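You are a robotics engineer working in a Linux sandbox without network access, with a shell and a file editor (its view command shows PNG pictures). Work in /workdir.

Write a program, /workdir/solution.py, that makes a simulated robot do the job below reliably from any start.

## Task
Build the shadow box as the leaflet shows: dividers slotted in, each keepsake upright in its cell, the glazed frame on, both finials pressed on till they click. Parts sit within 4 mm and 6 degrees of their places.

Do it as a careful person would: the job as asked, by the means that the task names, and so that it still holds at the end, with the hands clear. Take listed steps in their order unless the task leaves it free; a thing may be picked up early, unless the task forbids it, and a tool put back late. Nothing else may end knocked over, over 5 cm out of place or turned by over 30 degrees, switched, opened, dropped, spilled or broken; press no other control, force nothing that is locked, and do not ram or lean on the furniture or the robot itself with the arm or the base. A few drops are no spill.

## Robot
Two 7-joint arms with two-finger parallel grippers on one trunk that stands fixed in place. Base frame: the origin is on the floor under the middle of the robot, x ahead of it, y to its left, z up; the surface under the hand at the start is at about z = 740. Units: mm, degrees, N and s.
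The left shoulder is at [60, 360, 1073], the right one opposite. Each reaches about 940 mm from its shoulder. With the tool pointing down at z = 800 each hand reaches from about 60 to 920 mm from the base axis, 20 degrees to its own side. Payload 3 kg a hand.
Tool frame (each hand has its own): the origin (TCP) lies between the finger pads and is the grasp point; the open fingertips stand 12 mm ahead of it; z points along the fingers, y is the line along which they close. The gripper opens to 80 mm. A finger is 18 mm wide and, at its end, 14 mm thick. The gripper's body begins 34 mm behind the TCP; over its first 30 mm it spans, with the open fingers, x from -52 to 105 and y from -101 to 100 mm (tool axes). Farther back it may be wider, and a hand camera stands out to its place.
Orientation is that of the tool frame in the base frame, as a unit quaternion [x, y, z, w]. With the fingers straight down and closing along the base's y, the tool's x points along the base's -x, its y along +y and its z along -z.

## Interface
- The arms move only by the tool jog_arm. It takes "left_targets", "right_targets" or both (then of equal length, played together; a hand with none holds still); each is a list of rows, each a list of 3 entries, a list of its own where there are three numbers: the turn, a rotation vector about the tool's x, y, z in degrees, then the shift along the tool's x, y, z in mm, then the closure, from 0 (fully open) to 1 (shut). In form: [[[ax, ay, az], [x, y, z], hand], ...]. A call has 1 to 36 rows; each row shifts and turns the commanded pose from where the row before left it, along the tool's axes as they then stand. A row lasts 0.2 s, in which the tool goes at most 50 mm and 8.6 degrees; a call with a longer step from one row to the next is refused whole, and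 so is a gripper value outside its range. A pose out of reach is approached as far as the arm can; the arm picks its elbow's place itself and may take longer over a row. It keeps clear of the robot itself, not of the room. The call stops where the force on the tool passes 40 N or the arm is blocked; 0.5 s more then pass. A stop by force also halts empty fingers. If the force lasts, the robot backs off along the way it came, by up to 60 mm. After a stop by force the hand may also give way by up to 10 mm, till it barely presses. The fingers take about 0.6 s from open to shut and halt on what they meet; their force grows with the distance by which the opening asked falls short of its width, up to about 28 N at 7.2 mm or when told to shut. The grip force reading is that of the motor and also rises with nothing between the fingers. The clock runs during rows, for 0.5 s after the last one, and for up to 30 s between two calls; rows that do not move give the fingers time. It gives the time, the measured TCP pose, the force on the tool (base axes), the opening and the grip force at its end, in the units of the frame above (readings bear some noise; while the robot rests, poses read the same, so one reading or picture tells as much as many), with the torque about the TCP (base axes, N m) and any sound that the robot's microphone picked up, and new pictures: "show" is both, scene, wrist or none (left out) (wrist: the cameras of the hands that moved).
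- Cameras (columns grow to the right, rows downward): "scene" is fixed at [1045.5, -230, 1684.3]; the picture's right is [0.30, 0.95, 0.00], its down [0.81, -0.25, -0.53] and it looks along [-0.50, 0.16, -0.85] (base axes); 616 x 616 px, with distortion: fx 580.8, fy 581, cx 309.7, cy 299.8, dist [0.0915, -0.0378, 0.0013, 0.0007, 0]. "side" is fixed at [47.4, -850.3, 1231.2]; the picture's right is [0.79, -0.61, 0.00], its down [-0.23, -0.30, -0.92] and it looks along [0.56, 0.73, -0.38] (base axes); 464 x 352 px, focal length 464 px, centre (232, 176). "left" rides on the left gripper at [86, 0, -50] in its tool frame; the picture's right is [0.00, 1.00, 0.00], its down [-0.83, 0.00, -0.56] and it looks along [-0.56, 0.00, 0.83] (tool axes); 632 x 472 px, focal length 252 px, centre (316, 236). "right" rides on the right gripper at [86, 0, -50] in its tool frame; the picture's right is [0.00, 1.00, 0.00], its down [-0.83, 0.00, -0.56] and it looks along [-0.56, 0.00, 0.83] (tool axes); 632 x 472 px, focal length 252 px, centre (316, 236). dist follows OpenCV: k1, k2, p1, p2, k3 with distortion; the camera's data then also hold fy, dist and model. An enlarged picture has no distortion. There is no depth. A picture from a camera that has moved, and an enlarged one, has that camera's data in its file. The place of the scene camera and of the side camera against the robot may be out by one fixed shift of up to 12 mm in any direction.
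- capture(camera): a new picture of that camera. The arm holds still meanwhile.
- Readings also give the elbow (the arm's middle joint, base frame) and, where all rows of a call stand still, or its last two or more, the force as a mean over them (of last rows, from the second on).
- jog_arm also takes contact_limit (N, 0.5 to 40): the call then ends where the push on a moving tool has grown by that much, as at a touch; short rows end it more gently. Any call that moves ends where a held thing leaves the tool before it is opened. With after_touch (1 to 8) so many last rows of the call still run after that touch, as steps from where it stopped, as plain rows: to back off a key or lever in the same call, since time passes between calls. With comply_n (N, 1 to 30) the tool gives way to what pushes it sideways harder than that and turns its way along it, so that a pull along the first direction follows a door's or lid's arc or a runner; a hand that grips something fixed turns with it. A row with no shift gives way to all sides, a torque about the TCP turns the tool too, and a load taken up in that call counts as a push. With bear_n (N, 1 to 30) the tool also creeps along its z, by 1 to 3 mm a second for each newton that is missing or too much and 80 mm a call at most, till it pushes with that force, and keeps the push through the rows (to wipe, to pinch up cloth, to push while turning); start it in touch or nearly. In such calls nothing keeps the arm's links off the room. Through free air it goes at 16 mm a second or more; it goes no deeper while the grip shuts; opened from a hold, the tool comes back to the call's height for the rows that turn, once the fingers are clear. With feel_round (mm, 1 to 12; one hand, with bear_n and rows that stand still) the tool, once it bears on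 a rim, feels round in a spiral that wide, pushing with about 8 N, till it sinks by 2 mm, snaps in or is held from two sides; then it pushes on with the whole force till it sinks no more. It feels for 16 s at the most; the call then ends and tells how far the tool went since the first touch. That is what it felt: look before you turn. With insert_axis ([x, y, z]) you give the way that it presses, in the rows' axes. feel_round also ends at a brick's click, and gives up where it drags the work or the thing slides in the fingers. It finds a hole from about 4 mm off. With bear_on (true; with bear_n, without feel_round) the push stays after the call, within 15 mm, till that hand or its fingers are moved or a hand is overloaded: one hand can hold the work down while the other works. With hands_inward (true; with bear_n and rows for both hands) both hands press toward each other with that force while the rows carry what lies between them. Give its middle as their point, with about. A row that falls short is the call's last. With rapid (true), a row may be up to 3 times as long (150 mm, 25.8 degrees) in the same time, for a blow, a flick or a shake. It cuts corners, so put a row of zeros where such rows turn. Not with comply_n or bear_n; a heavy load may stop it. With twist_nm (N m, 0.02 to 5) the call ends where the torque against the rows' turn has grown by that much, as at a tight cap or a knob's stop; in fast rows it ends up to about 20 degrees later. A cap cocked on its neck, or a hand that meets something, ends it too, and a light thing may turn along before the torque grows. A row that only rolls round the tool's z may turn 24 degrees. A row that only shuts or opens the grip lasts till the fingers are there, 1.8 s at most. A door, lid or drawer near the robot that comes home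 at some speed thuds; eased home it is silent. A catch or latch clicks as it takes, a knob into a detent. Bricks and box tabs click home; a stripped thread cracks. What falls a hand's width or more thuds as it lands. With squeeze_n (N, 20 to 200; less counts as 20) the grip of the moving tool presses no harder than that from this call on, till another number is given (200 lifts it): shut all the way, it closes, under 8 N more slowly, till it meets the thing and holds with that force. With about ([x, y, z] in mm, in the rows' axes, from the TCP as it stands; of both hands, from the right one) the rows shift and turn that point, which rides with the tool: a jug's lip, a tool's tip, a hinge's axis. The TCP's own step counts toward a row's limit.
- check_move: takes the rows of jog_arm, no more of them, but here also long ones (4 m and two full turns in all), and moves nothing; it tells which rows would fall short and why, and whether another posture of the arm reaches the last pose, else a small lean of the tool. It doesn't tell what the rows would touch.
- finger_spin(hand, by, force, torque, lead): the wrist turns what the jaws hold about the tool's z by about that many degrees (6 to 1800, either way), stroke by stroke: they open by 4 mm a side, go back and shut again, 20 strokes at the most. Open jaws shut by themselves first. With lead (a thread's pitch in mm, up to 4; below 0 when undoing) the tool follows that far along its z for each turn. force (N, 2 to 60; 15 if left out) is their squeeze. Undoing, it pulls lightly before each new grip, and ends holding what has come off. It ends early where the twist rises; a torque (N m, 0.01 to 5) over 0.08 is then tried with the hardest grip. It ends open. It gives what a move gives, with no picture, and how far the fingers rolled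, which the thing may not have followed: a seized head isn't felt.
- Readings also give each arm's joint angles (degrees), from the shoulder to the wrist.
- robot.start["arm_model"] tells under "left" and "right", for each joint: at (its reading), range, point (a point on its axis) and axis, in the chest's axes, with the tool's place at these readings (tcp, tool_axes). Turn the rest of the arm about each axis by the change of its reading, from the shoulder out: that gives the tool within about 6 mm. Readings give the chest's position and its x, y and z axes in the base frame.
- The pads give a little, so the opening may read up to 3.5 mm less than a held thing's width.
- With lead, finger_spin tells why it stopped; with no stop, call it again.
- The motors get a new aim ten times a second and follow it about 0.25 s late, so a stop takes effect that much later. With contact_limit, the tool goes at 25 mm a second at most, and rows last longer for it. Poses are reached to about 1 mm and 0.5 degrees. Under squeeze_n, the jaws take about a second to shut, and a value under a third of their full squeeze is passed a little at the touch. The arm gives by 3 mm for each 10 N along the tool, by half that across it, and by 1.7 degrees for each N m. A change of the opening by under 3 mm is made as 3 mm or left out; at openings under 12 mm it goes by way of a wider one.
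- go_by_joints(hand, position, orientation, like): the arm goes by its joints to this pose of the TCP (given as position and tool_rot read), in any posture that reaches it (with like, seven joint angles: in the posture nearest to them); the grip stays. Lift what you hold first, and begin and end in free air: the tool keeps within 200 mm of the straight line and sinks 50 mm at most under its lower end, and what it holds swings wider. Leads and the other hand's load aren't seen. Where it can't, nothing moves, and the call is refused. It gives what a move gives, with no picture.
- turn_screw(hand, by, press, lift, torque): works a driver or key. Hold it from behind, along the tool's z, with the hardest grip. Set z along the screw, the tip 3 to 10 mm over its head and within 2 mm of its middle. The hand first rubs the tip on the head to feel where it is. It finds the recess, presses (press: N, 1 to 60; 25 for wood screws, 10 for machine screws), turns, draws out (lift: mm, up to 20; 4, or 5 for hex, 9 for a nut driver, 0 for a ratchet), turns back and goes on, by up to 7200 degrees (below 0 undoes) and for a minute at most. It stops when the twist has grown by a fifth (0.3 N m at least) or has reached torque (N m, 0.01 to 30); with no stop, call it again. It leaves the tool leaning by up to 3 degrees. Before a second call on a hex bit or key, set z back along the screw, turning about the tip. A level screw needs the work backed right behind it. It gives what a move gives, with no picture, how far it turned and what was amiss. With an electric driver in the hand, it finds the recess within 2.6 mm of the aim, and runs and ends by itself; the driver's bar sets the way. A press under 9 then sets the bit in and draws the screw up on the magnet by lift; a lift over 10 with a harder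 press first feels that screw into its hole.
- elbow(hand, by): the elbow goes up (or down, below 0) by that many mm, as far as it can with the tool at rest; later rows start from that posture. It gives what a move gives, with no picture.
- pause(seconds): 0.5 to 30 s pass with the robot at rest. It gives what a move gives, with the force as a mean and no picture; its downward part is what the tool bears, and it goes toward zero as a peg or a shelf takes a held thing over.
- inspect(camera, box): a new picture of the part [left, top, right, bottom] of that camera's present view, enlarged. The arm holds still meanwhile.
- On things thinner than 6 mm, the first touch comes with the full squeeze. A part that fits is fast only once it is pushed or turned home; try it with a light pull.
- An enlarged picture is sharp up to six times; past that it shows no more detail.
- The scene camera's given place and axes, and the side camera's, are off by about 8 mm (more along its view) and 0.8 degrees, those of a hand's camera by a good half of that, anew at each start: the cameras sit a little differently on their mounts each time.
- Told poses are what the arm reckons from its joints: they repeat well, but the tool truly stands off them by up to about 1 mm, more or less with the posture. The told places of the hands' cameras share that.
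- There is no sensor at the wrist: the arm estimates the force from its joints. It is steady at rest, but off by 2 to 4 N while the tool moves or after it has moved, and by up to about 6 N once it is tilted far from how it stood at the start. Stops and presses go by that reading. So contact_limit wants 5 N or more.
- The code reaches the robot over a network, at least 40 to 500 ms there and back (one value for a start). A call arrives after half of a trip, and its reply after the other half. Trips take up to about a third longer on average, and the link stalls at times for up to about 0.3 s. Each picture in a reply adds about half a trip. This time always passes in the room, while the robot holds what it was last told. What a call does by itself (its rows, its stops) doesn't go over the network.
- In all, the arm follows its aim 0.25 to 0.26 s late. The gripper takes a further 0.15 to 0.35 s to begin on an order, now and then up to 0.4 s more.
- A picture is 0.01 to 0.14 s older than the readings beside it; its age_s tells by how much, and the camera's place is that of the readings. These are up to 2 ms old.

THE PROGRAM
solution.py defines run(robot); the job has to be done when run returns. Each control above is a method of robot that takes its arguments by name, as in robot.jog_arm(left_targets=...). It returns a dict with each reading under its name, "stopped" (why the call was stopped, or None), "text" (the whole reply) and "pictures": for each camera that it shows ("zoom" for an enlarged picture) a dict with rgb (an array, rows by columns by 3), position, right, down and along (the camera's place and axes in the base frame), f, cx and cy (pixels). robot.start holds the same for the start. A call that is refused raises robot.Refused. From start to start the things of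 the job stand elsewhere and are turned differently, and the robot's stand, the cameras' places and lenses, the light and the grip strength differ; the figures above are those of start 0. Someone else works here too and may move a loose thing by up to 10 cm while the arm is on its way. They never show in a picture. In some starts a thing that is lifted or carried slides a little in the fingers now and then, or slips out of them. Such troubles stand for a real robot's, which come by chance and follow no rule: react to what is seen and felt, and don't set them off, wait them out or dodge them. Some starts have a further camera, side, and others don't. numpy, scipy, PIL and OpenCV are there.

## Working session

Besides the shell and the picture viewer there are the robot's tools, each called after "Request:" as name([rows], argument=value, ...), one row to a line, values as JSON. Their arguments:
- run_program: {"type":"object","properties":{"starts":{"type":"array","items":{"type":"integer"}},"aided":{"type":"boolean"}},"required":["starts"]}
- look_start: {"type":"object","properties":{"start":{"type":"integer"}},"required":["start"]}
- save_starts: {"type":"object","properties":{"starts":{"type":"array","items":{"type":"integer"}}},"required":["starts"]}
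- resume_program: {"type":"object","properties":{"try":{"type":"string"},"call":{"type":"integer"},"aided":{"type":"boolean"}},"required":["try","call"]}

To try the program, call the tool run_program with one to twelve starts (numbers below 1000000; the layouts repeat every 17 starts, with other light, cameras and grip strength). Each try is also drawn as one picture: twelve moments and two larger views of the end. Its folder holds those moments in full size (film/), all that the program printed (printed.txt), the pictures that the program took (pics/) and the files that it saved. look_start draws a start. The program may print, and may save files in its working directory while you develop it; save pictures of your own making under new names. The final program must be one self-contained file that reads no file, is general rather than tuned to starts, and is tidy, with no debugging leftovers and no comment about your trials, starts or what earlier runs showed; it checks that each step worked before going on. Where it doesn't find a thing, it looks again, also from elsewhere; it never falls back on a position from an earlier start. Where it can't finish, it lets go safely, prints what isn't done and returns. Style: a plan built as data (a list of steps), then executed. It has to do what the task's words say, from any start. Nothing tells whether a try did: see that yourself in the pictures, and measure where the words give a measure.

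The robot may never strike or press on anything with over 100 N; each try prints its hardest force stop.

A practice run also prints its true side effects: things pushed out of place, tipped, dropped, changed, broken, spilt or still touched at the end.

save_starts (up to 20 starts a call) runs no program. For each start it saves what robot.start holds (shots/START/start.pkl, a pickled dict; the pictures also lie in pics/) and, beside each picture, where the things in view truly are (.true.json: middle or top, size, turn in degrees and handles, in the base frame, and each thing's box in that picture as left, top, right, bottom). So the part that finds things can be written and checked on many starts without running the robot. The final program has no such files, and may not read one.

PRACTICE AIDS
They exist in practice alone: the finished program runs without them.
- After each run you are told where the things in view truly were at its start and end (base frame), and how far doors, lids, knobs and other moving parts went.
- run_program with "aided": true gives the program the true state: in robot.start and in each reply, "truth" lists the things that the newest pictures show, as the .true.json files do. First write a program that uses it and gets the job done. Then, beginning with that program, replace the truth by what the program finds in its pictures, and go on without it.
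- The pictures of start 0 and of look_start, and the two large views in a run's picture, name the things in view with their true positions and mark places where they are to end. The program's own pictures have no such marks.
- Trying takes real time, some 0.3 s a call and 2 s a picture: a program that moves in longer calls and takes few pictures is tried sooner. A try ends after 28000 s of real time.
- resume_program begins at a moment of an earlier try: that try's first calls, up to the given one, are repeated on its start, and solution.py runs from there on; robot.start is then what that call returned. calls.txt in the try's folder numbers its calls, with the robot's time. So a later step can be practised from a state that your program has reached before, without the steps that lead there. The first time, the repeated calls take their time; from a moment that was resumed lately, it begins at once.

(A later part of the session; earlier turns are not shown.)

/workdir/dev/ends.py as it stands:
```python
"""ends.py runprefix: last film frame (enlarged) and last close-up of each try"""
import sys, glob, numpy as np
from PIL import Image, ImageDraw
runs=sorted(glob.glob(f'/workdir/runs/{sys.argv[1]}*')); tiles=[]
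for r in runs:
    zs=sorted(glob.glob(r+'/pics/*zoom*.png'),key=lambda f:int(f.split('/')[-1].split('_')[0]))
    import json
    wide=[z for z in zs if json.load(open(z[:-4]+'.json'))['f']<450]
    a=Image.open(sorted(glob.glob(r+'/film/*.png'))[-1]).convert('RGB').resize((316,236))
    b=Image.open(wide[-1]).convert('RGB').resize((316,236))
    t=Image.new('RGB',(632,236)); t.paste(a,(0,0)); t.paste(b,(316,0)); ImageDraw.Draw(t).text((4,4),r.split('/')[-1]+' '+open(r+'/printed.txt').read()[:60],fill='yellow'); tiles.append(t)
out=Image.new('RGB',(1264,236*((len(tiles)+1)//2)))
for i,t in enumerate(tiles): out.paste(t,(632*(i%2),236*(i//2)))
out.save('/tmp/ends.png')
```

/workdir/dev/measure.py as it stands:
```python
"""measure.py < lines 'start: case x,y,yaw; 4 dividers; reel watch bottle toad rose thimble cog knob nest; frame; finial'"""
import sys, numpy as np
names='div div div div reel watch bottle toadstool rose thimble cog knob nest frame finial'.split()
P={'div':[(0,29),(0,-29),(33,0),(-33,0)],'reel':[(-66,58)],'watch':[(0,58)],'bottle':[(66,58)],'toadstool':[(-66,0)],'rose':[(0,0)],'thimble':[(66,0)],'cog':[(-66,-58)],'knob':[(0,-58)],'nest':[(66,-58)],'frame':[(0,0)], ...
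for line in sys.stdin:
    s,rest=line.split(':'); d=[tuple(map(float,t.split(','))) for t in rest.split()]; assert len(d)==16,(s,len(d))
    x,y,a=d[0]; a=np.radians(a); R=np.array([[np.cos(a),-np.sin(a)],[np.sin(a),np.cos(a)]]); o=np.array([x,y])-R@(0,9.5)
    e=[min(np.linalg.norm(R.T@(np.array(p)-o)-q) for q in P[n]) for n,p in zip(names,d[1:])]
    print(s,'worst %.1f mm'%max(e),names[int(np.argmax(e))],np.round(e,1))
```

Request:
run_program(starts=[277,271,279,280,281,282,283,284,285,286,287,288])

```text
start 277: the program ran to its end; ended at 1434 s after 874 calls; force stops 0; side effects: none; picture: runs/084_start277/film.png
truly, at the start (base frame, mm): shadow box case middle [500.0, -50.0, 774.0], turned -90.0 degrees; long teal divider middle [494.0, 220.0, 766.0], turned -90.0 degrees; short yellow divider middle [562.0, 220.0, 766.0], turned -90.0 degrees; long teal divider middle [528.0, 220.0, 766.0], turned -90.0 degrees; short yellow divider middle [596.0, 220.0, 766.0], turned -90.0 degrees; red cotton reel middle [355.0, 113.0, 760.0], turned 80.0 degrees; white watch face middle [318.0, -64.0, 753.0], turned 73.0 degrees; tiny green ink bottle middle [288.0, 88.0, 760.0], turned -112.0 degrees; orange toadstool middle [454.0, 322.0, 761.0], turned 59.0 degrees; pink cast rose middle [278.0, -152.0, 754.0], turned 103.0 degrees; blue thimble middle [366.0, 316.0, 759.0], turned 175.0 degrees; gold cog middle [305.0, -309.0, 754.0], turned 174.0 degrees; purple china knob middle [315.0, 255.0, 759.0], turned 65.0 degrees; small brown nest middle [300.0, 175.0, 760.0], turned -56.0 degrees; glazed gold frame middle [510.0, -325.0, 754.0], turned -90.0 degrees; black finial middle [277.0, 30.0, 748.0], turned -25.0 degrees
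truly, at the end (base frame, mm): shadow box case middle [496.0, -50.0, 774.0], turned -88.0 degrees; long teal divider middle [515.0, -50.0, 767.0], turned -89.0 degrees; short yellow divider middle [487.0, -84.0, 767.0], turned 2.0 degrees; long teal divider middle [458.0, -51.0, 767.0], turned -88.0 degrees; short yellow divider middle [486.0, -18.0, 767.0], turned 2.0 degrees; red cotton reel middle [542.0, 17.0, 766.0], turned 81.0 degrees; white watch face middle [544.0, -50.0, 759.0], turned 75.0 degrees; tiny green ink bottle middle [546.0, -115.0, 766.0], turned -111.0 degrees; orange toadstool middle [485.0, 15.0, 767.0], turned 25.0 degrees; pink cast rose middle [488.0, -51.0, 763.0], turned 70.0 degrees; blue thimble middle [489.0, -117.0, 765.0], turned 140.0 degrees; gold cog middle [426.0, 13.0, 760.0], turned 15.0 degrees; purple china knob middle [428.0, -53.0, 765.0], turned 31.0 degrees; small brown nest middle [430.0, -118.0, 766.0], turned -54.0 degrees; glazed gold frame middle [486.0, -50.0, 788.0], turned -88.0 degrees; black finial middle [484.0, 52.0, 803.0], turned -20.0 degrees

start 271: the program ran to its end; ended at 1550 s after 850 calls; force stops 0; side effects: none; picture: runs/084_start271/film.png
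truly, at the start (base frame, mm): shadow box case middle [749.0, 50.0, 774.0], turned -90.0 degrees; long teal divider middle [744.0, 320.0, 766.0], turned -90.0 degrees; short yellow divider middle [812.0, 320.0, 766.0], turned -90.0 degrees; long teal divider middle [778.0, 320.0, 766.0], turned -90.0 degrees; short yellow divider middle [846.0, 320.0, 766.0], turned -90.0 degrees; red cotton reel middle [543.0, 72.0, 760.0], turned 98.0 degrees; white watch face middle [600.0, 76.0, 753.0], turned -29.0 degrees; tiny green ink bottle middle [524.0, 158.0, 756.0], turned 84.0 degrees; orange toadstool middle [648.0, 528.0, 753.0], turned 1.0 degrees; pink cast rose middle [589.0, -260.0, 757.0], turned -127.0 degrees; blue thimble middle [693.0, 483.0, 751.0], turned -147.0 degrees; gold cog middle [530.0, 285.0, 752.0], turned 103.0 degrees; purple china knob middle [619.0, 275.0, 759.0], turned -149.0 degrees; small brown nest middle [633.0, 355.0, 760.0], turned 93.0 degrees; glazed gold frame middle [760.0, -225.0, 754.0], turned -90.0 degrees; black finial middle [587.0, -23.0, 756.0], turned -44.0 degrees
truly, at the end (base frame, mm): shadow box case middle [742.0, 51.0, 774.0], turned -88.0 degrees; long teal divider middle [704.0, 50.0, 767.0], turned -88.0 degrees; short yellow divider middle [734.0, 17.0, 767.0], turned 2.0 degrees; long teal divider middle [762.0, 51.0, 767.0], turned -88.0 degrees; short yellow divider middle [733.0, 84.0, 767.0], turned 2.0 degrees; red cotton reel middle [789.0, 118.0, 766.0], turned 100.0 degrees; white watch face middle [790.0, 52.0, 759.0], turned -26.0 degrees; tiny green ink bottle middle [794.0, -14.0, 766.0], turned 85.0 degrees; orange toadstool middle [729.0, 116.0, 767.0], turned 41.0 degrees; pink cast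 rose middle [733.0, 49.0, 763.0], turned -163.0 degrees; blue thimble middle [732.0, -16.0, 765.0], turned -91.0 degrees; gold cog middle [672.0, 114.0, 760.0], turned 107.0 degrees; purple china knob middle [674.0, 47.0, 765.0], turned 177.0 degrees; small brown nest middle [677.0, -17.0, 766.0], turned 95.0 degrees; glazed gold frame middle [732.0, 51.0, 788.0], turned -88.0 degrees; black finial middle [736.0, -52.0, 803.0], turned -42.0 degrees

start 279: the program ran to its end; ended at 1422 s after 879 calls; force stops 0; side effects: none; picture: runs/084_start279/film.png
truly, at the start (base frame, mm): shadow box case middle [600.0, 0.0, 774.0], turned -90.0 degrees; long teal divider middle [594.0, 270.0, 766.0], turned -90.0 degrees; short yellow divider middle [662.0, 270.0, 766.0], turned -90.0 degrees; long teal divider middle [628.0, 270.0, 766.0], turned -90.0 degrees; short yellow divider middle [696.0, 270.0, 766.0], turned -90.0 degrees; red cotton reel middle [370.0, 57.0, 756.0], turned -87.0 degrees; white watch face middle [380.0, 293.0, 752.0], turned 73.0 degrees; tiny green ink bottle middle [418.0, 224.0, 760.0], turned -128.0 degrees; orange toadstool middle [433.0, 172.0, 761.0], turned 165.0 degrees; pink cast rose middle [386.0, -335.0, 757.0], turned 98.0 degrees; blue thimble middle [581.0, 446.0, 749.0], turned -1.0 degrees; gold cog middle [646.0, -167.0, 754.0], turned 123.0 degrees; purple china knob middle [510.0, -146.0, 759.0], turned -110.0 degrees; small brown nest middle [523.0, 155.0, 760.0], turned -88.0 degrees; glazed gold frame middle [649.0, -356.0, 754.0], turned -158.0 degrees; black finial middle [427.0, -181.0, 756.0], turned -141.0 degrees
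truly, at the end (base frame, mm): shadow box case middle [599.0, 2.0, 774.0], turned -88.0 degrees; long teal divider middle [560.0, 0.0, 767.0], turned -88.0 degrees; short yellow divider middle [590.0, -32.0, 767.0], turned 2.0 degrees; long teal divider middle [618.0, 2.0, 767.0], turned -88.0 degrees; short yellow divider middle [589.0, 34.0, 767.0], turned 2.0 degrees; red cotton reel middle [646.0, 69.0, 766.0], turned -87.0 degrees; white watch face middle [647.0, 3.0, 759.0], turned 108.0 degrees; tiny green ink bottle middle [645.0, -65.0, 766.0], turned -132.0 degrees; orange toadstool middle [587.0, 67.0, 767.0], turned 130.0 degrees; pink cast rose middle [588.0, -1.0, 763.0], turned 69.0 degrees; blue thimble middle [587.0, -64.0, 765.0], turned 75.0 degrees; gold cog middle [530.0, 64.0, 760.0], turned 125.0 degrees; purple china knob middle [528.0, -2.0, 765.0], turned -128.0 degrees; small brown nest middle [532.0, -66.0, 766.0], turned -88.0 degrees; glazed gold frame middle [588.0, 2.0, 788.0], turned -88.0 degrees; black finial middle [586.0, 104.0, 803.0], turned -141.0 degrees

start 280: the program ran to its end; ended at 1894 s after 1114 calls; force stops 1, the hardest at 40 N; side effects: none; picture: runs/084_start280/film.png
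truly, at the start (base frame, mm): shadow box case middle [650.0, -50.0, 774.0], turned -90.0 degrees; long teal divider middle [644.0, 220.0, 766.0], turned -90.0 degrees; short yellow divider middle [712.0, 220.0, 766.0], turned -90.0 degrees; long teal divider middle [678.0, 220.0, 766.0], turned -90.0 degrees; short yellow divider middle [746.0, 220.0, 766.0], turned -90.0 degrees; red cotton reel middle [426.0, 29.0, 758.0], turned -137.0 degrees; white watch face middle [541.0, 235.0, 753.0], turned 14.0 degrees; tiny green ink bottle middle [466.0, 187.0, 760.0], turned -132.0 degrees; orange toadstool middle [497.0, 108.0, 761.0], turned -108.0 degrees; pink cast rose middle [436.0, -288.0, 757.0], turned -119.0 degrees; blue thimble middle [457.0, 273.0, 759.0], turned -120.0 degrees; gold cog middle [419.0, -114.0, 750.0], turned 152.0 degrees; purple china knob middle [447.0, -52.0, 759.0], turned -89.0 degrees; small brown nest middle [493.0, 326.0, 760.0], turned 117.0 degrees; glazed gold frame middle [638.0, -349.0, 754.0], turned -4.0 degrees; black finial middle [425.0, -336.0, 748.0], turned 60.0 degrees
truly, at the end (base frame, mm): shadow box case middle [648.0, -50.0, 774.0], turned -89.0 degrees; long teal divider middle [610.0, -51.0, 767.0], turned -90.0 degrees; short yellow divider middle [639.0, -84.0, 767.0], turned 1.0 degrees; long teal divider middle [668.0, -50.0, 767.0], turned -89.0 degrees; short yellow divider middle [639.0, -16.0, 767.0], turned 1.0 degrees; red cotton reel middle [696.0, 15.0, 766.0], turned -122.0 degrees; white watch face middle [697.0, -50.0, 759.0], turned 16.0 degrees; tiny green ink bottle middle [698.0, -116.0, 766.0], turned -131.0 degrees; orange toadstool middle [637.0, 17.0, 767.0], turned -144.0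 degrees; pink cast rose middle [640.0, -52.0, 763.0], turned -149.0 degrees; blue thimble middle [639.0, -116.0, 765.0], turned -155.0 degrees; gold cog middle [580.0, 15.0, 760.0], turned 155.0 degrees; purple china knob middle [581.0, -51.0, 765.0], turned -124.0 degrees; small brown nest middle [580.0, -117.0, 766.0], turned 117.0 degrees; glazed gold frame middle [639.0, -50.0, 788.0], turned 91.0 degrees; black finial middle [640.0, -153.0, 803.0], turned 71.0 degrees

start 281: the program ran to its end; ended at 1408 s after 881 calls; force stops 0; side effects: none; picture: runs/084_start281/film.png
truly, at the start (base frame, mm): shadow box case middle [649.0, 0.0, 774.0], turned -90.0 degrees; long teal divider middle [644.0, 270.0, 766.0], turned -90.0 degrees; short yellow divider middle [712.0, 270.0, 766.0], turned -90.0 degrees; long teal divider middle [678.0, 270.0, 766.0], turned -90.0 degrees; short yellow divider middle [746.0, 270.0, 766.0], turned -90.0 degrees; red cotton reel middle [490.0, -70.0, 760.0], turned -90.0 degrees; white watch face middle [501.0, 303.0, 753.0], turned 93.0 degrees; tiny green ink bottle middle [540.0, 395.0, 760.0], turned 80.0 degrees; orange toadstool middle [659.0, 403.0, 761.0], turned 79.0 degrees; pink cast rose middle [420.0, -25.0, 749.0], turned 149.0 degrees; blue thimble middle [422.0, 164.0, 751.0], turned -88.0 degrees; gold cog middle [444.0, 62.0, 754.0], turned 139.0 degrees; purple china knob middle [463.0, -167.0, 759.0], turned 104.0 degrees; small brown nest middle [481.0, 200.0, 760.0], turned 103.0 degrees; glazed gold frame middle [660.0, -275.0, 754.0], turned -90.0 degrees; black finial middle [613.0, -130.0, 756.0], turned 179.0 degrees
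truly, at the end (base frame, mm): shadow box case middle [649.0, -1.0, 774.0], turned -89.0 degrees; long teal divider middle [611.0, -1.0, 767.0], turned -89.0 degrees; short yellow divider middle [640.0, -34.0, 767.0], turned 1.0 degrees; long teal divider middle [668.0, 0.0, 767.0], turned -89.0 degrees; short yellow divider middle [639.0, 33.0, 767.0], turned 1.0 degrees; red cotton reel middle [696.0, 66.0, 766.0], turned -80.0 degrees; white watch face middle [698.0, 1.0, 759.0], turned 93.0 degrees; tiny green ink bottle middle [698.0, -65.0, 766.0], turned 68.0 degrees; orange toadstool middle [638.0, 65.0, 767.0], turned 43.0 degrees; pink cast rose middle [638.0, -1.0, 763.0], turned 116.0 degrees; blue thimble middle [639.0, -66.0, 765.0], turned -113.0 degrees; gold cog middle [580.0, 64.0, 760.0], turned 143.0 degrees; purple china knob middle [583.0, -2.0, 765.0], turned 69.0 degrees; small brown nest middle [582.0, -66.0, 766.0], turned 103.0 degrees; glazed gold frame middle [639.0, 0.0, 788.0], turned -89.0 degrees; black finial middle [641.0, -104.0, 803.0], turned 94.0 degrees

start 282: the program ran to its end; ended at 1621 s after 949 calls; force stops 0; side effects: none; picture: runs/084_start282/film.png
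truly, at the start (base frame, mm): shadow box case middle [549.0, 0.0, 774.0], turned -90.0 degrees; long teal divider middle [544.0, 270.0, 766.0], turned -90.0 degrees; short yellow divider middle [612.0, 270.0, 766.0], turned -90.0 degrees; long teal divider middle [578.0, 270.0, 766.0], turned -90.0 degrees; short yellow divider middle [646.0, 270.0, 766.0], turned -90.0 degrees; red cotton reel middle [324.0, -238.0, 757.0], turned 108.0 degrees; white watch face middle [426.0, 231.0, 753.0], turned -76.0 degrees; tiny green ink bottle middle [398.0, 411.0, 760.0], turned -159.0 degrees; orange toadstool middle [405.0, 299.0, 761.0], turned 177.0 degrees; pink cast rose middle [414.0, -343.0, 757.0], turned -35.0 degrees; blue thimble middle [453.0, 360.0, 759.0], turned 41.0 degrees; gold cog middle [325.0, 46.0, 751.0], turned -32.0 degrees; purple china knob middle [408.0, 159.0, 759.0], turned -41.0 degrees; small brown nest middle [343.0, 301.0, 760.0], turned -34.0 degrees; glazed gold frame middle [560.0, -275.0, 754.0], turned -90.0 degrees; black finial middle [349.0, -327.0, 756.0], turned 26.0 degrees
truly, at the end (base frame, mm): shadow box case middle [547.0, -2.0, 774.0], turned -90.0 degrees; long teal divider middle [509.0, -2.0, 767.0], turned -91.0 degrees; short yellow divider middle [538.0, -35.0, 767.0], turned 0.0 degrees; long teal divider middle [567.0, -2.0, 767.0], turned -90.0 degrees; short yellow divider middle [538.0, 31.0, 767.0], turned -1.0 degrees; red cotton reel middle [596.0, 63.0, 766.0], turned -79.0 degrees; white watch face middle [594.0, -3.0, 759.0], turned -77.0 degrees; tiny green ink bottle middle [593.0, -69.0, 766.0], turned -161.0 degrees; orange toadstool middle [538.0, 64.0, 767.0], turned -154.0 degrees; pink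 cast rose middle [538.0, -2.0, 763.0], turned 0.0 degrees; blue thimble middle [536.0, -69.0, 765.0], turned 76.0 degrees; gold cog middle [481.0, 65.0, 760.0], turned -30.0 degrees; purple china knob middle [479.0, -1.0, 765.0], turned -6.0 degrees; small brown nest middle [479.0, -67.0, 766.0], turned -41.0 degrees; glazed gold frame middle [537.0, -2.0, 788.0], turned -90.0 degrees; black finial middle [539.0, 101.0, 803.0], turned 23.0 degrees

start 283: the program ran to its end; ended at 1274 s after 818 calls; force stops 0; side effects: none; picture: runs/084_start283/film.png
truly, at the start (base frame, mm): shadow box case middle [550.0, -50.0, 774.0], turned -90.0 degrees; long teal divider middle [544.0, 220.0, 766.0], turned -90.0 degrees; short yellow divider middle [612.0, 220.0, 766.0], turned -90.0 degrees; long teal divider middle [578.0, 220.0, 766.0], turned -90.0 degrees; short yellow divider middle [646.0, 220.0, 766.0], turned -90.0 degrees; red cotton reel middle [325.0, -267.0, 757.0], turned 97.0 degrees; white watch face middle [361.0, 153.0, 753.0], turned -153.0 degrees; tiny green ink bottle middle [391.0, -1.0, 760.0], turned -13.0 degrees; orange toadstool middle [521.0, 353.0, 761.0], turned -159.0 degrees; pink cast rose middle [343.0, -53.0, 757.0], turned -156.0 degrees; blue thimble middle [387.0, 284.0, 759.0], turned -58.0 degrees; gold cog middle [447.0, 169.0, 754.0], turned 52.0 degrees; purple china knob middle [337.0, 47.0, 759.0], turned 90.0 degrees; small brown nest middle [437.0, 336.0, 760.0], turned 109.0 degrees; glazed gold frame middle [560.0, -325.0, 754.0], turned -90.0 degrees; black finial middle [372.0, -147.0, 756.0], turned 91.0 degrees
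truly, at the end (base frame, mm): shadow box case middle [548.0, -49.0, 774.0], turned -91.0 degrees; long teal divider middle [510.0, -49.0, 767.0], turned -91.0 degrees; short yellow divider middle [539.0, -83.0, 767.0], turned -1.0 degrees; long teal divider middle [568.0, -50.0, 767.0], turned -91.0 degrees; short yellow divider middle [540.0, -17.0, 767.0], turned -1.0 degrees; red cotton reel middle [597.0, 16.0, 766.0], turned 98.0 degrees; white watch face middle [596.0, -50.0, 759.0], turned -154.0 degrees; tiny green ink bottle middle [594.0, -115.0, 766.0], turned -14.0 degrees; orange toadstool middle [540.0, 17.0, 767.0], turned -130.0 degrees; pink cast rose middle [540.0, -47.0, 763.0], turned -122.0 degrees; blue thimble middle [537.0, -116.0, 765.0], turned -96.0 degrees; gold cog middle [482.0, 18.0, 760.0], turned 52.0 degrees; purple china knob middle [481.0, -48.0, 765.0], turned 126.0 degrees; small brown nest middle [480.0, -114.0, 766.0], turned 108.0 degrees; glazed gold frame middle [539.0, -49.0, 788.0], turned -91.0 degrees; black finial middle [537.0, -152.0, 803.0], turned 90.0 degrees

start 284: the program ran to its end; ended at 1337 s after 817 calls; force stops 0; side effects: none; picture: runs/084_start284/film.png
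truly, at the start (base frame, mm): shadow box case middle [499.0, 0.0, 774.0], turned -90.0 degrees; long teal divider middle [494.0, 270.0, 766.0], turned -90.0 degrees; short yellow divider middle [562.0, 270.0, 766.0], turned -90.0 degrees; long teal divider middle [528.0, 270.0, 766.0], turned -90.0 degrees; short yellow divider middle [596.0, 270.0, 766.0], turned -90.0 degrees; red cotton reel middle [287.0, 45.0, 760.0], turned -84.0 degrees; white watch face middle [310.0, 122.0, 753.0], turned -96.0 degrees; tiny green ink bottle middle [507.0, 431.0, 756.0], turned 13.0 degrees; orange toadstool middle [373.0, 396.0, 761.0], turned 35.0 degrees; pink cast rose middle [308.0, -95.0, 757.0], turned -170.0 degrees; blue thimble middle [318.0, 263.0, 759.0], turned 176.0 degrees; gold cog middle [357.0, 314.0, 754.0], turned -165.0 degrees; purple china knob middle [411.0, 183.0, 759.0], turned -5.0 degrees; small brown nest middle [569.0, 403.0, 760.0], turned 20.0 degrees; glazed gold frame middle [510.0, -275.0, 754.0], turned -90.0 degrees; black finial middle [355.0, 0.0, 756.0], turned 108.0 degrees
truly, at the end (base frame, mm): shadow box case middle [499.0, 0.0, 774.0], turned -91.0 degrees; long teal divider middle [460.0, 1.0, 767.0], turned -91.0 degrees; short yellow divider middle [489.0, -33.0, 767.0], turned -1.0 degrees; long teal divider middle [518.0, 0.0, 767.0], turned -91.0 degrees; short yellow divider middle [490.0, 34.0, 767.0], turned -1.0 degrees; red cotton reel middle [547.0, 65.0, 766.0], turned -86.0 degrees; white watch face middle [547.0, 0.0, 759.0], turned -97.0 degrees; tiny green ink bottle middle [546.0, -67.0, 766.0], turned 85.0 degrees; orange toadstool middle [492.0, 67.0, 767.0], turned 70.0 degrees; pink cast rose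 middle [488.0, 1.0, 763.0], turned -136.0 degrees; blue thimble middle [487.0, -66.0, 765.0], turned -169.0 degrees; gold cog middle [432.0, 69.0, 760.0], turned -167.0 degrees; purple china knob middle [432.0, 2.0, 765.0], turned 29.0 degrees; small brown nest middle [429.0, -64.0, 766.0], turned 18.0 degrees; glazed gold frame middle [489.0, 1.0, 788.0], turned -91.0 degrees; black finial middle [487.0, -103.0, 803.0], turned 110.0 degrees

start 285: the program ran to its end; ended at 1572 s after 814 calls; force stops 0; side effects: none; picture: runs/084_start285/film.png
truly, at the start (base frame, mm): shadow box case middle [699.0, 0.0, 774.0], turned -90.0 degrees; long teal divider middle [694.0, 270.0, 766.0], turned -90.0 degrees; short yellow divider middle [762.0, 270.0, 766.0], turned -90.0 degrees; long teal divider middle [728.0, 270.0, 766.0], turned -90.0 degrees; short yellow divider middle [796.0, 270.0, 766.0], turned -90.0 degrees; red cotton reel middle [476.0, -135.0, 758.0], turned 108.0 degrees; white watch face middle [616.0, 162.0, 753.0], turned 162.0 degrees; tiny green ink bottle middle [577.0, 325.0, 760.0], turned -152.0 degrees; orange toadstool middle [638.0, 351.0, 761.0], turned 25.0 degrees; pink cast rose middle [476.0, -227.0, 753.0], turned 171.0 degrees; blue thimble middle [731.0, 412.0, 759.0], turned -4.0 degrees; gold cog middle [630.0, 244.0, 754.0], turned -176.0 degrees; purple china knob middle [640.0, -215.0, 759.0], turned -176.0 degrees; small brown nest middle [473.0, 111.0, 756.0], turned -85.0 degrees; glazed gold frame middle [717.0, -370.0, 754.0], turned 14.0 degrees; black finial middle [471.0, -46.0, 748.0], turned -2.0 degrees
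truly, at the end (base frame, mm): shadow box case middle [696.0, 1.0, 774.0], turned -90.0 degrees; long teal divider middle [658.0, 0.0, 767.0], turned -90.0 degrees; short yellow divider middle [687.0, -32.0, 767.0], turned 0.0 degrees; long teal divider middle [716.0, 0.0, 767.0], turned -90.0 degrees; short yellow divider middle [688.0, 33.0, 767.0], turned 0.0 degrees; red cotton reel middle [746.0, 67.0, 766.0], turned 108.0 degrees; white watch face middle [744.0, 0.0, 759.0], turned 162.0 degrees; tiny green ink bottle middle [744.0, -65.0, 766.0], turned -153.0 degrees; orange toadstool middle [687.0, 67.0, 767.0], turned 60.0 degrees; pink cast rose middle [687.0, 1.0, 763.0], turned -152.0 degrees; blue thimble middle [686.0, -65.0, 765.0], turned 31.0 degrees; gold cog middle [628.0, 68.0, 760.0], turned -174.0 degrees; purple china knob middle [628.0, 1.0, 765.0], turned -139.0 degrees; small brown nest middle [628.0, -65.0, 766.0], turned -85.0 degrees; glazed gold frame middle [686.0, 2.0, 788.0], turned 90.0 degrees; black finial middle [686.0, -102.0, 803.0], turned -2.0 degrees

start 286: the program ran to its end; ended at 1276 s after 828 calls; force stops 0; side effects: none; picture: runs/084_start286/film.png
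truly, at the start (base frame, mm): shadow box case middle [499.0, 0.0, 774.0], turned -90.0 degrees; long teal divider middle [494.0, 270.0, 766.0], turned -90.0 degrees; short yellow divider middle [562.0, 270.0, 766.0], turned -90.0 degrees; long teal divider middle [528.0, 270.0, 766.0], turned -90.0 degrees; short yellow divider middle [596.0, 270.0, 766.0], turned -90.0 degrees; red cotton reel middle [275.0, 45.0, 757.0], turned -97.0 degrees; white watch face middle [297.0, 174.0, 753.0], turned -135.0 degrees; tiny green ink bottle middle [345.0, 394.0, 760.0], turned -46.0 degrees; orange toadstool middle [573.0, 144.0, 761.0], turned -66.0 degrees; pink cast rose middle [289.0, -57.0, 757.0], turned -141.0 degrees; blue thimble middle [365.0, 66.0, 759.0], turned 123.0 degrees; gold cog middle [350.0, 256.0, 754.0], turned -130.0 degrees; purple china knob middle [423.0, 236.0, 759.0], turned -9.0 degrees; small brown nest middle [361.0, 177.0, 760.0], turned 180.0 degrees; glazed gold frame middle [510.0, -275.0, 754.0], turned -90.0 degrees; black finial middle [373.0, -228.0, 756.0], turned 16.0 degrees
truly, at the end (base frame, mm): shadow box case middle [498.0, 1.0, 774.0], turned -91.0 degrees; long teal divider middle [459.0, 2.0, 767.0], turned -91.0 degrees; short yellow divider middle [488.0, -32.0, 767.0], turned -1.0 degrees; long teal divider middle [517.0, 1.0, 767.0], turned -91.0 degrees; short yellow divider middle [488.0, 35.0, 767.0], turned -1.0 degrees; red cotton reel middle [547.0, 67.0, 766.0], turned -100.0 degrees; white watch face middle [547.0, 0.0, 759.0], turned -136.0 degrees; tiny green ink bottle middle [544.0, -65.0, 766.0], turned -47.0 degrees; orange toadstool middle [489.0, 68.0, 767.0], turned -68.0 degrees; pink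 cast rose middle [488.0, 3.0, 763.0], turned -106.0 degrees; blue thimble middle [486.0, -65.0, 765.0], turned 158.0 degrees; gold cog middle [432.0, 69.0, 760.0], turned -131.0 degrees; purple china knob middle [429.0, 2.0, 765.0], turned 25.0 degrees; small brown nest middle [428.0, -62.0, 766.0], turned 178.0 degrees; glazed gold frame middle [488.0, 1.0, 788.0], turned -91.0 degrees; black finial middle [487.0, -102.0, 803.0], turned 14.0 degrees

start 287: the program ran to its end; ended at 1811 s after 948 calls; force stops 0; side effects: none; picture: runs/084_start287/film.png
truly, at the start (base frame, mm): shadow box case middle [750.0, -50.0, 774.0], turned -90.0 degrees; long teal divider middle [744.0, 220.0, 766.0], turned -90.0 degrees; short yellow divider middle [812.0, 220.0, 766.0], turned -90.0 degrees; long teal divider middle [778.0, 220.0, 766.0], turned -90.0 degrees; short yellow divider middle [846.0, 220.0, 766.0], turned -90.0 degrees; red cotton reel middle [595.0, 133.0, 760.0], turned -78.0 degrees; white watch face middle [594.0, 308.0, 753.0], turned -47.0 degrees; tiny green ink bottle middle [522.0, 113.0, 756.0], turned 82.0 degrees; orange toadstool middle [580.0, 248.0, 761.0], turned -15.0 degrees; pink cast rose middle [605.0, 80.0, 757.0], turned -5.0 degrees; blue thimble middle [630.0, 249.0, 759.0], turned -50.0 degrees; gold cog middle [565.0, 4.0, 754.0], turned 45.0 degrees; purple china knob middle [522.0, -300.0, 755.0], turned -83.0 degrees; small brown nest middle [677.0, 302.0, 760.0], turned -86.0 degrees; glazed gold frame middle [741.0, -386.0, 754.0], turned -102.0 degrees; black finial middle [751.0, -186.0, 756.0], turned -179.0 degrees
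truly, at the end (base frame, mm): shadow box case middle [747.0, -50.0, 774.0], turned -90.0 degrees; long teal divider middle [767.0, -50.0, 767.0], turned -90.0 degrees; short yellow divider middle [739.0, -84.0, 767.0], turned 0.0 degrees; long teal divider middle [709.0, -50.0, 767.0], turned -90.0 degrees; short yellow divider middle [738.0, -17.0, 767.0], turned 0.0 degrees; red cotton reel middle [795.0, 16.0, 766.0], turned -75.0 degrees; white watch face middle [794.0, -51.0, 759.0], turned -27.0 degrees; tiny green ink bottle middle [795.0, -117.0, 766.0], turned 80.0 degrees; orange toadstool middle [737.0, 15.0, 767.0], turned -52.0 degrees; pink cast rose middle [737.0, -50.0, 763.0], turned 31.0 degrees; blue thimble middle [737.0, -116.0, 765.0], turned -68.0 degrees; gold cog middle [678.0, 16.0, 760.0], turned 45.0 degrees; purple china knob middle [680.0, -51.0, 765.0], turned -46.0 degrees; small brown nest middle [679.0, -116.0, 766.0], turned -85.0 degrees; glazed gold frame middle [737.0, -50.0, 788.0], turned -89.0 degrees; black finial middle [738.0, -153.0, 803.0], turned 91.0 degrees

start 288: the program ran to its end; ended at 2077 s after 1067 calls; force stops 0; side effects: none; picture: runs/084_start288/film.png
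truly, at the start (base frame, mm): shadow box case middle [750.0, 50.0, 774.0], turned -90.0 degrees; long teal divider middle [744.0, 320.0, 766.0], turned -90.0 degrees; short yellow divider middle [812.0, 320.0, 766.0], turned -90.0 degrees; long teal divider middle [778.0, 320.0, 766.0], turned -90.0 degrees; short yellow divider middle [846.0, 320.0, 766.0], turned -90.0 degrees; red cotton reel middle [543.0, 72.0, 760.0], turned 98.0 degrees; white watch face middle [600.0, 76.0, 753.0], turned -29.0 degrees; tiny green ink bottle middle [524.0, 158.0, 756.0], turned 84.0 degrees; orange toadstool middle [649.0, 528.0, 753.0], turned 1.0 degrees; pink cast rose middle [589.0, -260.0, 757.0], turned -127.0 degrees; blue thimble middle [693.0, 483.0, 751.0], turned -147.0 degrees; gold cog middle [530.0, 285.0, 752.0], turned 103.0 degrees; purple china knob middle [619.0, 275.0, 759.0], turned -149.0 degrees; small brown nest middle [633.0, 355.0, 760.0], turned 93.0 degrees; glazed gold frame middle [760.0, -225.0, 754.0], turned -90.0 degrees; black finial middle [587.0, -23.0, 756.0], turned -44.0 degrees
truly, at the end (base frame, mm): shadow box case middle [749.0, 49.0, 774.0], turned -89.0 degrees; long teal divider middle [709.0, 48.0, 767.0], turned -89.0 degrees; short yellow divider middle [740.0, 15.0, 767.0], turned 2.0 degrees; long teal divider middle [768.0, 50.0, 767.0], turned -88.0 degrees; short yellow divider middle [738.0, 81.0, 767.0], turned -178.0 degrees; red cotton reel middle [796.0, 115.0, 766.0], turned 98.0 degrees; white watch face middle [797.0, 49.0, 759.0], turned -28.0 degrees; tiny green ink bottle middle [799.0, -15.0, 766.0], turned 84.0 degrees; orange toadstool middle [737.0, 114.0, 767.0], turned 106.0 degrees; pink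 cast rose middle [738.0, 48.0, 763.0], turned -162.0 degrees; blue thimble middle [740.0, -18.0, 765.0], turned 180.0 degrees; gold cog middle [678.0, 112.0, 760.0], turned 108.0 degrees; purple china knob middle [679.0, 47.0, 765.0], turned -176.0 degrees; small brown nest middle [682.0, -20.0, 766.0], turned 94.0 degrees; glazed gold frame middle [738.0, 49.0, 788.0], turned -89.0 degrees; black finial middle [742.0, -54.0, 803.0], turned -35.0 degrees
```

```bash
cd /workdir && cmp solution.py final_084.py && echo same && for d in runs/084_*; do echo "$d: $(cat $d/printed.txt | head -3)"; done; python dev/measure.py <<'EOF'
277: 496,-50,-88 515,-50 487,-84 458,-51 486,-18 542,17 544,-50 546,-115 485,15 488,-51 489,-117 426,13 428,-53 430,-118 486,-50 484,52
271: 742,51,-88 704,50 734,17 762,51 733,84 789,118 790,52 794,-14 729,116 733,49 732,-16 672,114 674,47 677,-17 732,51 736,-52
279: 599,2,-88 560,0 590,-32 618,2 589,34 646,69 647,3 645,-65 587,67 588,-1 587,-64 530,64 528,-2 532,-66 588,2 586,104
280: 648,-50,-89 610,-51 639,-84 668,-50 639,-16 696,15 697,-50 698,-116 637,17 640,-52 639,-116 580,15 581,-51 580,-117 639,-50 640,-153
281: 649,-1,-89 611,-1 640,-34 668,0 639,33 696,66 698,1 698,-65 638,65 638,-1 639,-66 580,64 583,-2 582,-66 639,0 641,-104
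282: 547,-2,-90 509,-2 538,-35 567,-2 538,31 596,63 594,-3 593,-69 538,64 538,-2 536,-69 481,65 479,-1 479,-67 537,-2 539,101
283: 548,-49,-91 510,-49 539,-83 568,-50 540,-17 597,16 596,-50 594,-115 540,17 540,-47 537,-116 482,18 481,-48 480,-114 539,-49 537,-152
284: 499,0,-91 460,1 489,-33 518,0 490,34 547,65 547,0 546,-67 492,67 488,1 487,-66 432,69 432,2 429,-64 489,1 487,-103
285: 696,1,-90 658,0 687,-32 716,0 688,33 746,67 744,0 744,-65 687,67 687,1 686,-65 628,68 628,1 628,-65 686,2 686,-102
286: 498,1,-91 459,2 488,-32 517,1 488,35 547,67 547,0 544,-65 489,68 488,3 486,-65 432,69 429,2 428,-62 488,1 487,-102
287: 747,-50,-90 767,-50 739,-84 709,-50 738,-17 795,16 794,-51 795,-117 737,15 737,-50 737,-116 678,16 680,-51 679,-116 737,-50 738,-153
288: 749,49,-89 709,48 740,15 768,50 738,81 796,115 797,49 799,-15 737,114 738,48 740,-18 678,112 679,47 682,-20 738,49 742,-54
EOF
python dev/ends.py 084; cat dev/slips.py | head -40; head -5 runs/084_start280/calls.txt | cut -c1-300; grep -n -i "force" runs/084_start280/calls.txt | cut -c1-300 | head
```

```text
same
runs/084_start271: 
runs/084_start277: 
runs/084_start279: 
runs/084_start280: 
runs/084_start281: 
runs/084_start282: 
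runs/084_start283: 
runs/084_start284: 
runs/084_start285: 
runs/084_start286: 
runs/084_start287: 
runs/084_start288: 
277 worst 1.8 mm watch [0.8 1.  0.6 0.9 0.7 1.8 1.1 1.  1.6 0.7 0.6 0.8 0.9 0.6 1.2]
271 worst 2.9 mm thimble [0.6 0.8 0.9 1.7 1.1 0.8 1.4 1.4 1.7 2.9 0.6 1.7 0.4 0.6 0.3]
279 worst 5.5 mm bottle [0.8 1.  0.8 0.9 1.1 0.8 5.5 0.7 3.1 4.8 1.8 3.9 1.9 1.5 0.6]
280 worst 2.4 mm rose [0.6 0.8 0.6 1.6 2.  1.  0.9 1.2 2.4 0.7 0.7 0.5 1.7 0.5 0.3]
281 worst 2.3 mm nest [0.8 0.2 0.8 1.2 0.4 1.3 1.3 0.4 1.5 2.  0.4 1.5 2.3 1.3 0.3]
282 worst 2.7 mm bottle [0.5 0.5 0.5 0.5 1.1 1.8 2.7 0.5 0.5 1.8 1.8 1.1 1.1 0.5 1.5]
283 worst 2.4 mm rose [0.8 1.6 0.8 1.5 0.7 0.5 1.6 0.4 2.4 1.2 0.4 0.5 0.7 0.5 0.3]
284 worst 1.9 mm cog [0.6 0.2 0.6 0.8 1.7 1.  0.4 1.6 1.7 1.4 1.9 1.  1.6 1.  0.7]
285 worst 1.8 mm div [1.1 0.5 1.1 1.8 1.5 1.1 0.5 0.5 0.5 0.5 1.1 0.5 0.5 1.1 0.5]
286 worst 2.3 mm nest [0.6 0.2 0.6 1.4 1.1 0.5 1.6 1.1 1.9 1.4 0.9 1.5 2.3 0.5 0.3]
287 worst 1.8 mm watch [0.5 1.8 0.5 0.5 0.5 1.8 1.1 1.1 0.5 0.5 1.5 1.1 0.5 0.5 0.5]
288 worst 3.0 mm cog [1.5 0.8 0.8 1.2 0.9 1.  1.2 1.6 1.7 1.1 3.  2.6 1.9 1.5 0.7]
import sys,re,pickle,glob
K={'ink bottle':'bottle','watch face':'watch','cotton reel':'reel','china knob':'knob','glazed frame':'frame','long divider':'teal','short divider':'yellow'}
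for d in sorted(glob.glob(f'runs/{sys.argv[1]}*')):
    T=open(d+'/log.txt').read().split('\n'); steps=[]
    for l in T:
        m=re.match(r'\[(\d+)\] STEP (\d+) \w+ \w+ the (.*) at',l)
        if m: steps.append(dict(n=int(m[1]),i=int(m[2]),name=m[3],ev=[],first=None))
        elif steps:
            s=steps[-1]
            if 'SETBACK' in l: s['ev'].append(re.sub(r'\] +SETBACK','',l[1:]).replace('the ','').replace(s['name'],'').replace('on their way to','')[:30].strip())
            elif 'FAILED' in l: s['ev'].append('FAILED')
            elif 'ASIDE' in l: s['ev'].append('as')
            elif 'handed' in l: s['ev'].append('handed')
            elif 'examined '+s['name'] in l and s['ev'] and not s['first']:
                m=re.search(r'\[(\d+)\].*(\[.*?\]) yaw \S+ tilt (\S+) ERR (\[.*\]) true tilt (\S+)',l)
                if m: s['first']=f'@{m[1]} {m[2]} t{m[3]} err{m[4]} tt{m[5]}'
    for s in steps:
        if len(s['ev'])>0 and any('SLIP' in e or 'FAILED' in e or 'left tool' in e for e in s['ev']):
            ev=[]; last=None
            for e in s['ev']:
                k=re.sub(r'^\d+ ','',e)
                if k not in [re.sub(r'^\d+ ','',x) for x in ev]: ev.append(e)
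            print(re.sub(' +',' ',f"{d[-3:]} {s['i']} {K.get(s['name'],s['name'])} {s['first']} | {'; '.join(ev)}")[:230])
1 2.2 s jog_arm
2 4.8 s jog_arm
3 5.0 s capture
4 7.9 s jog_arm
5 8.0 s capture
```

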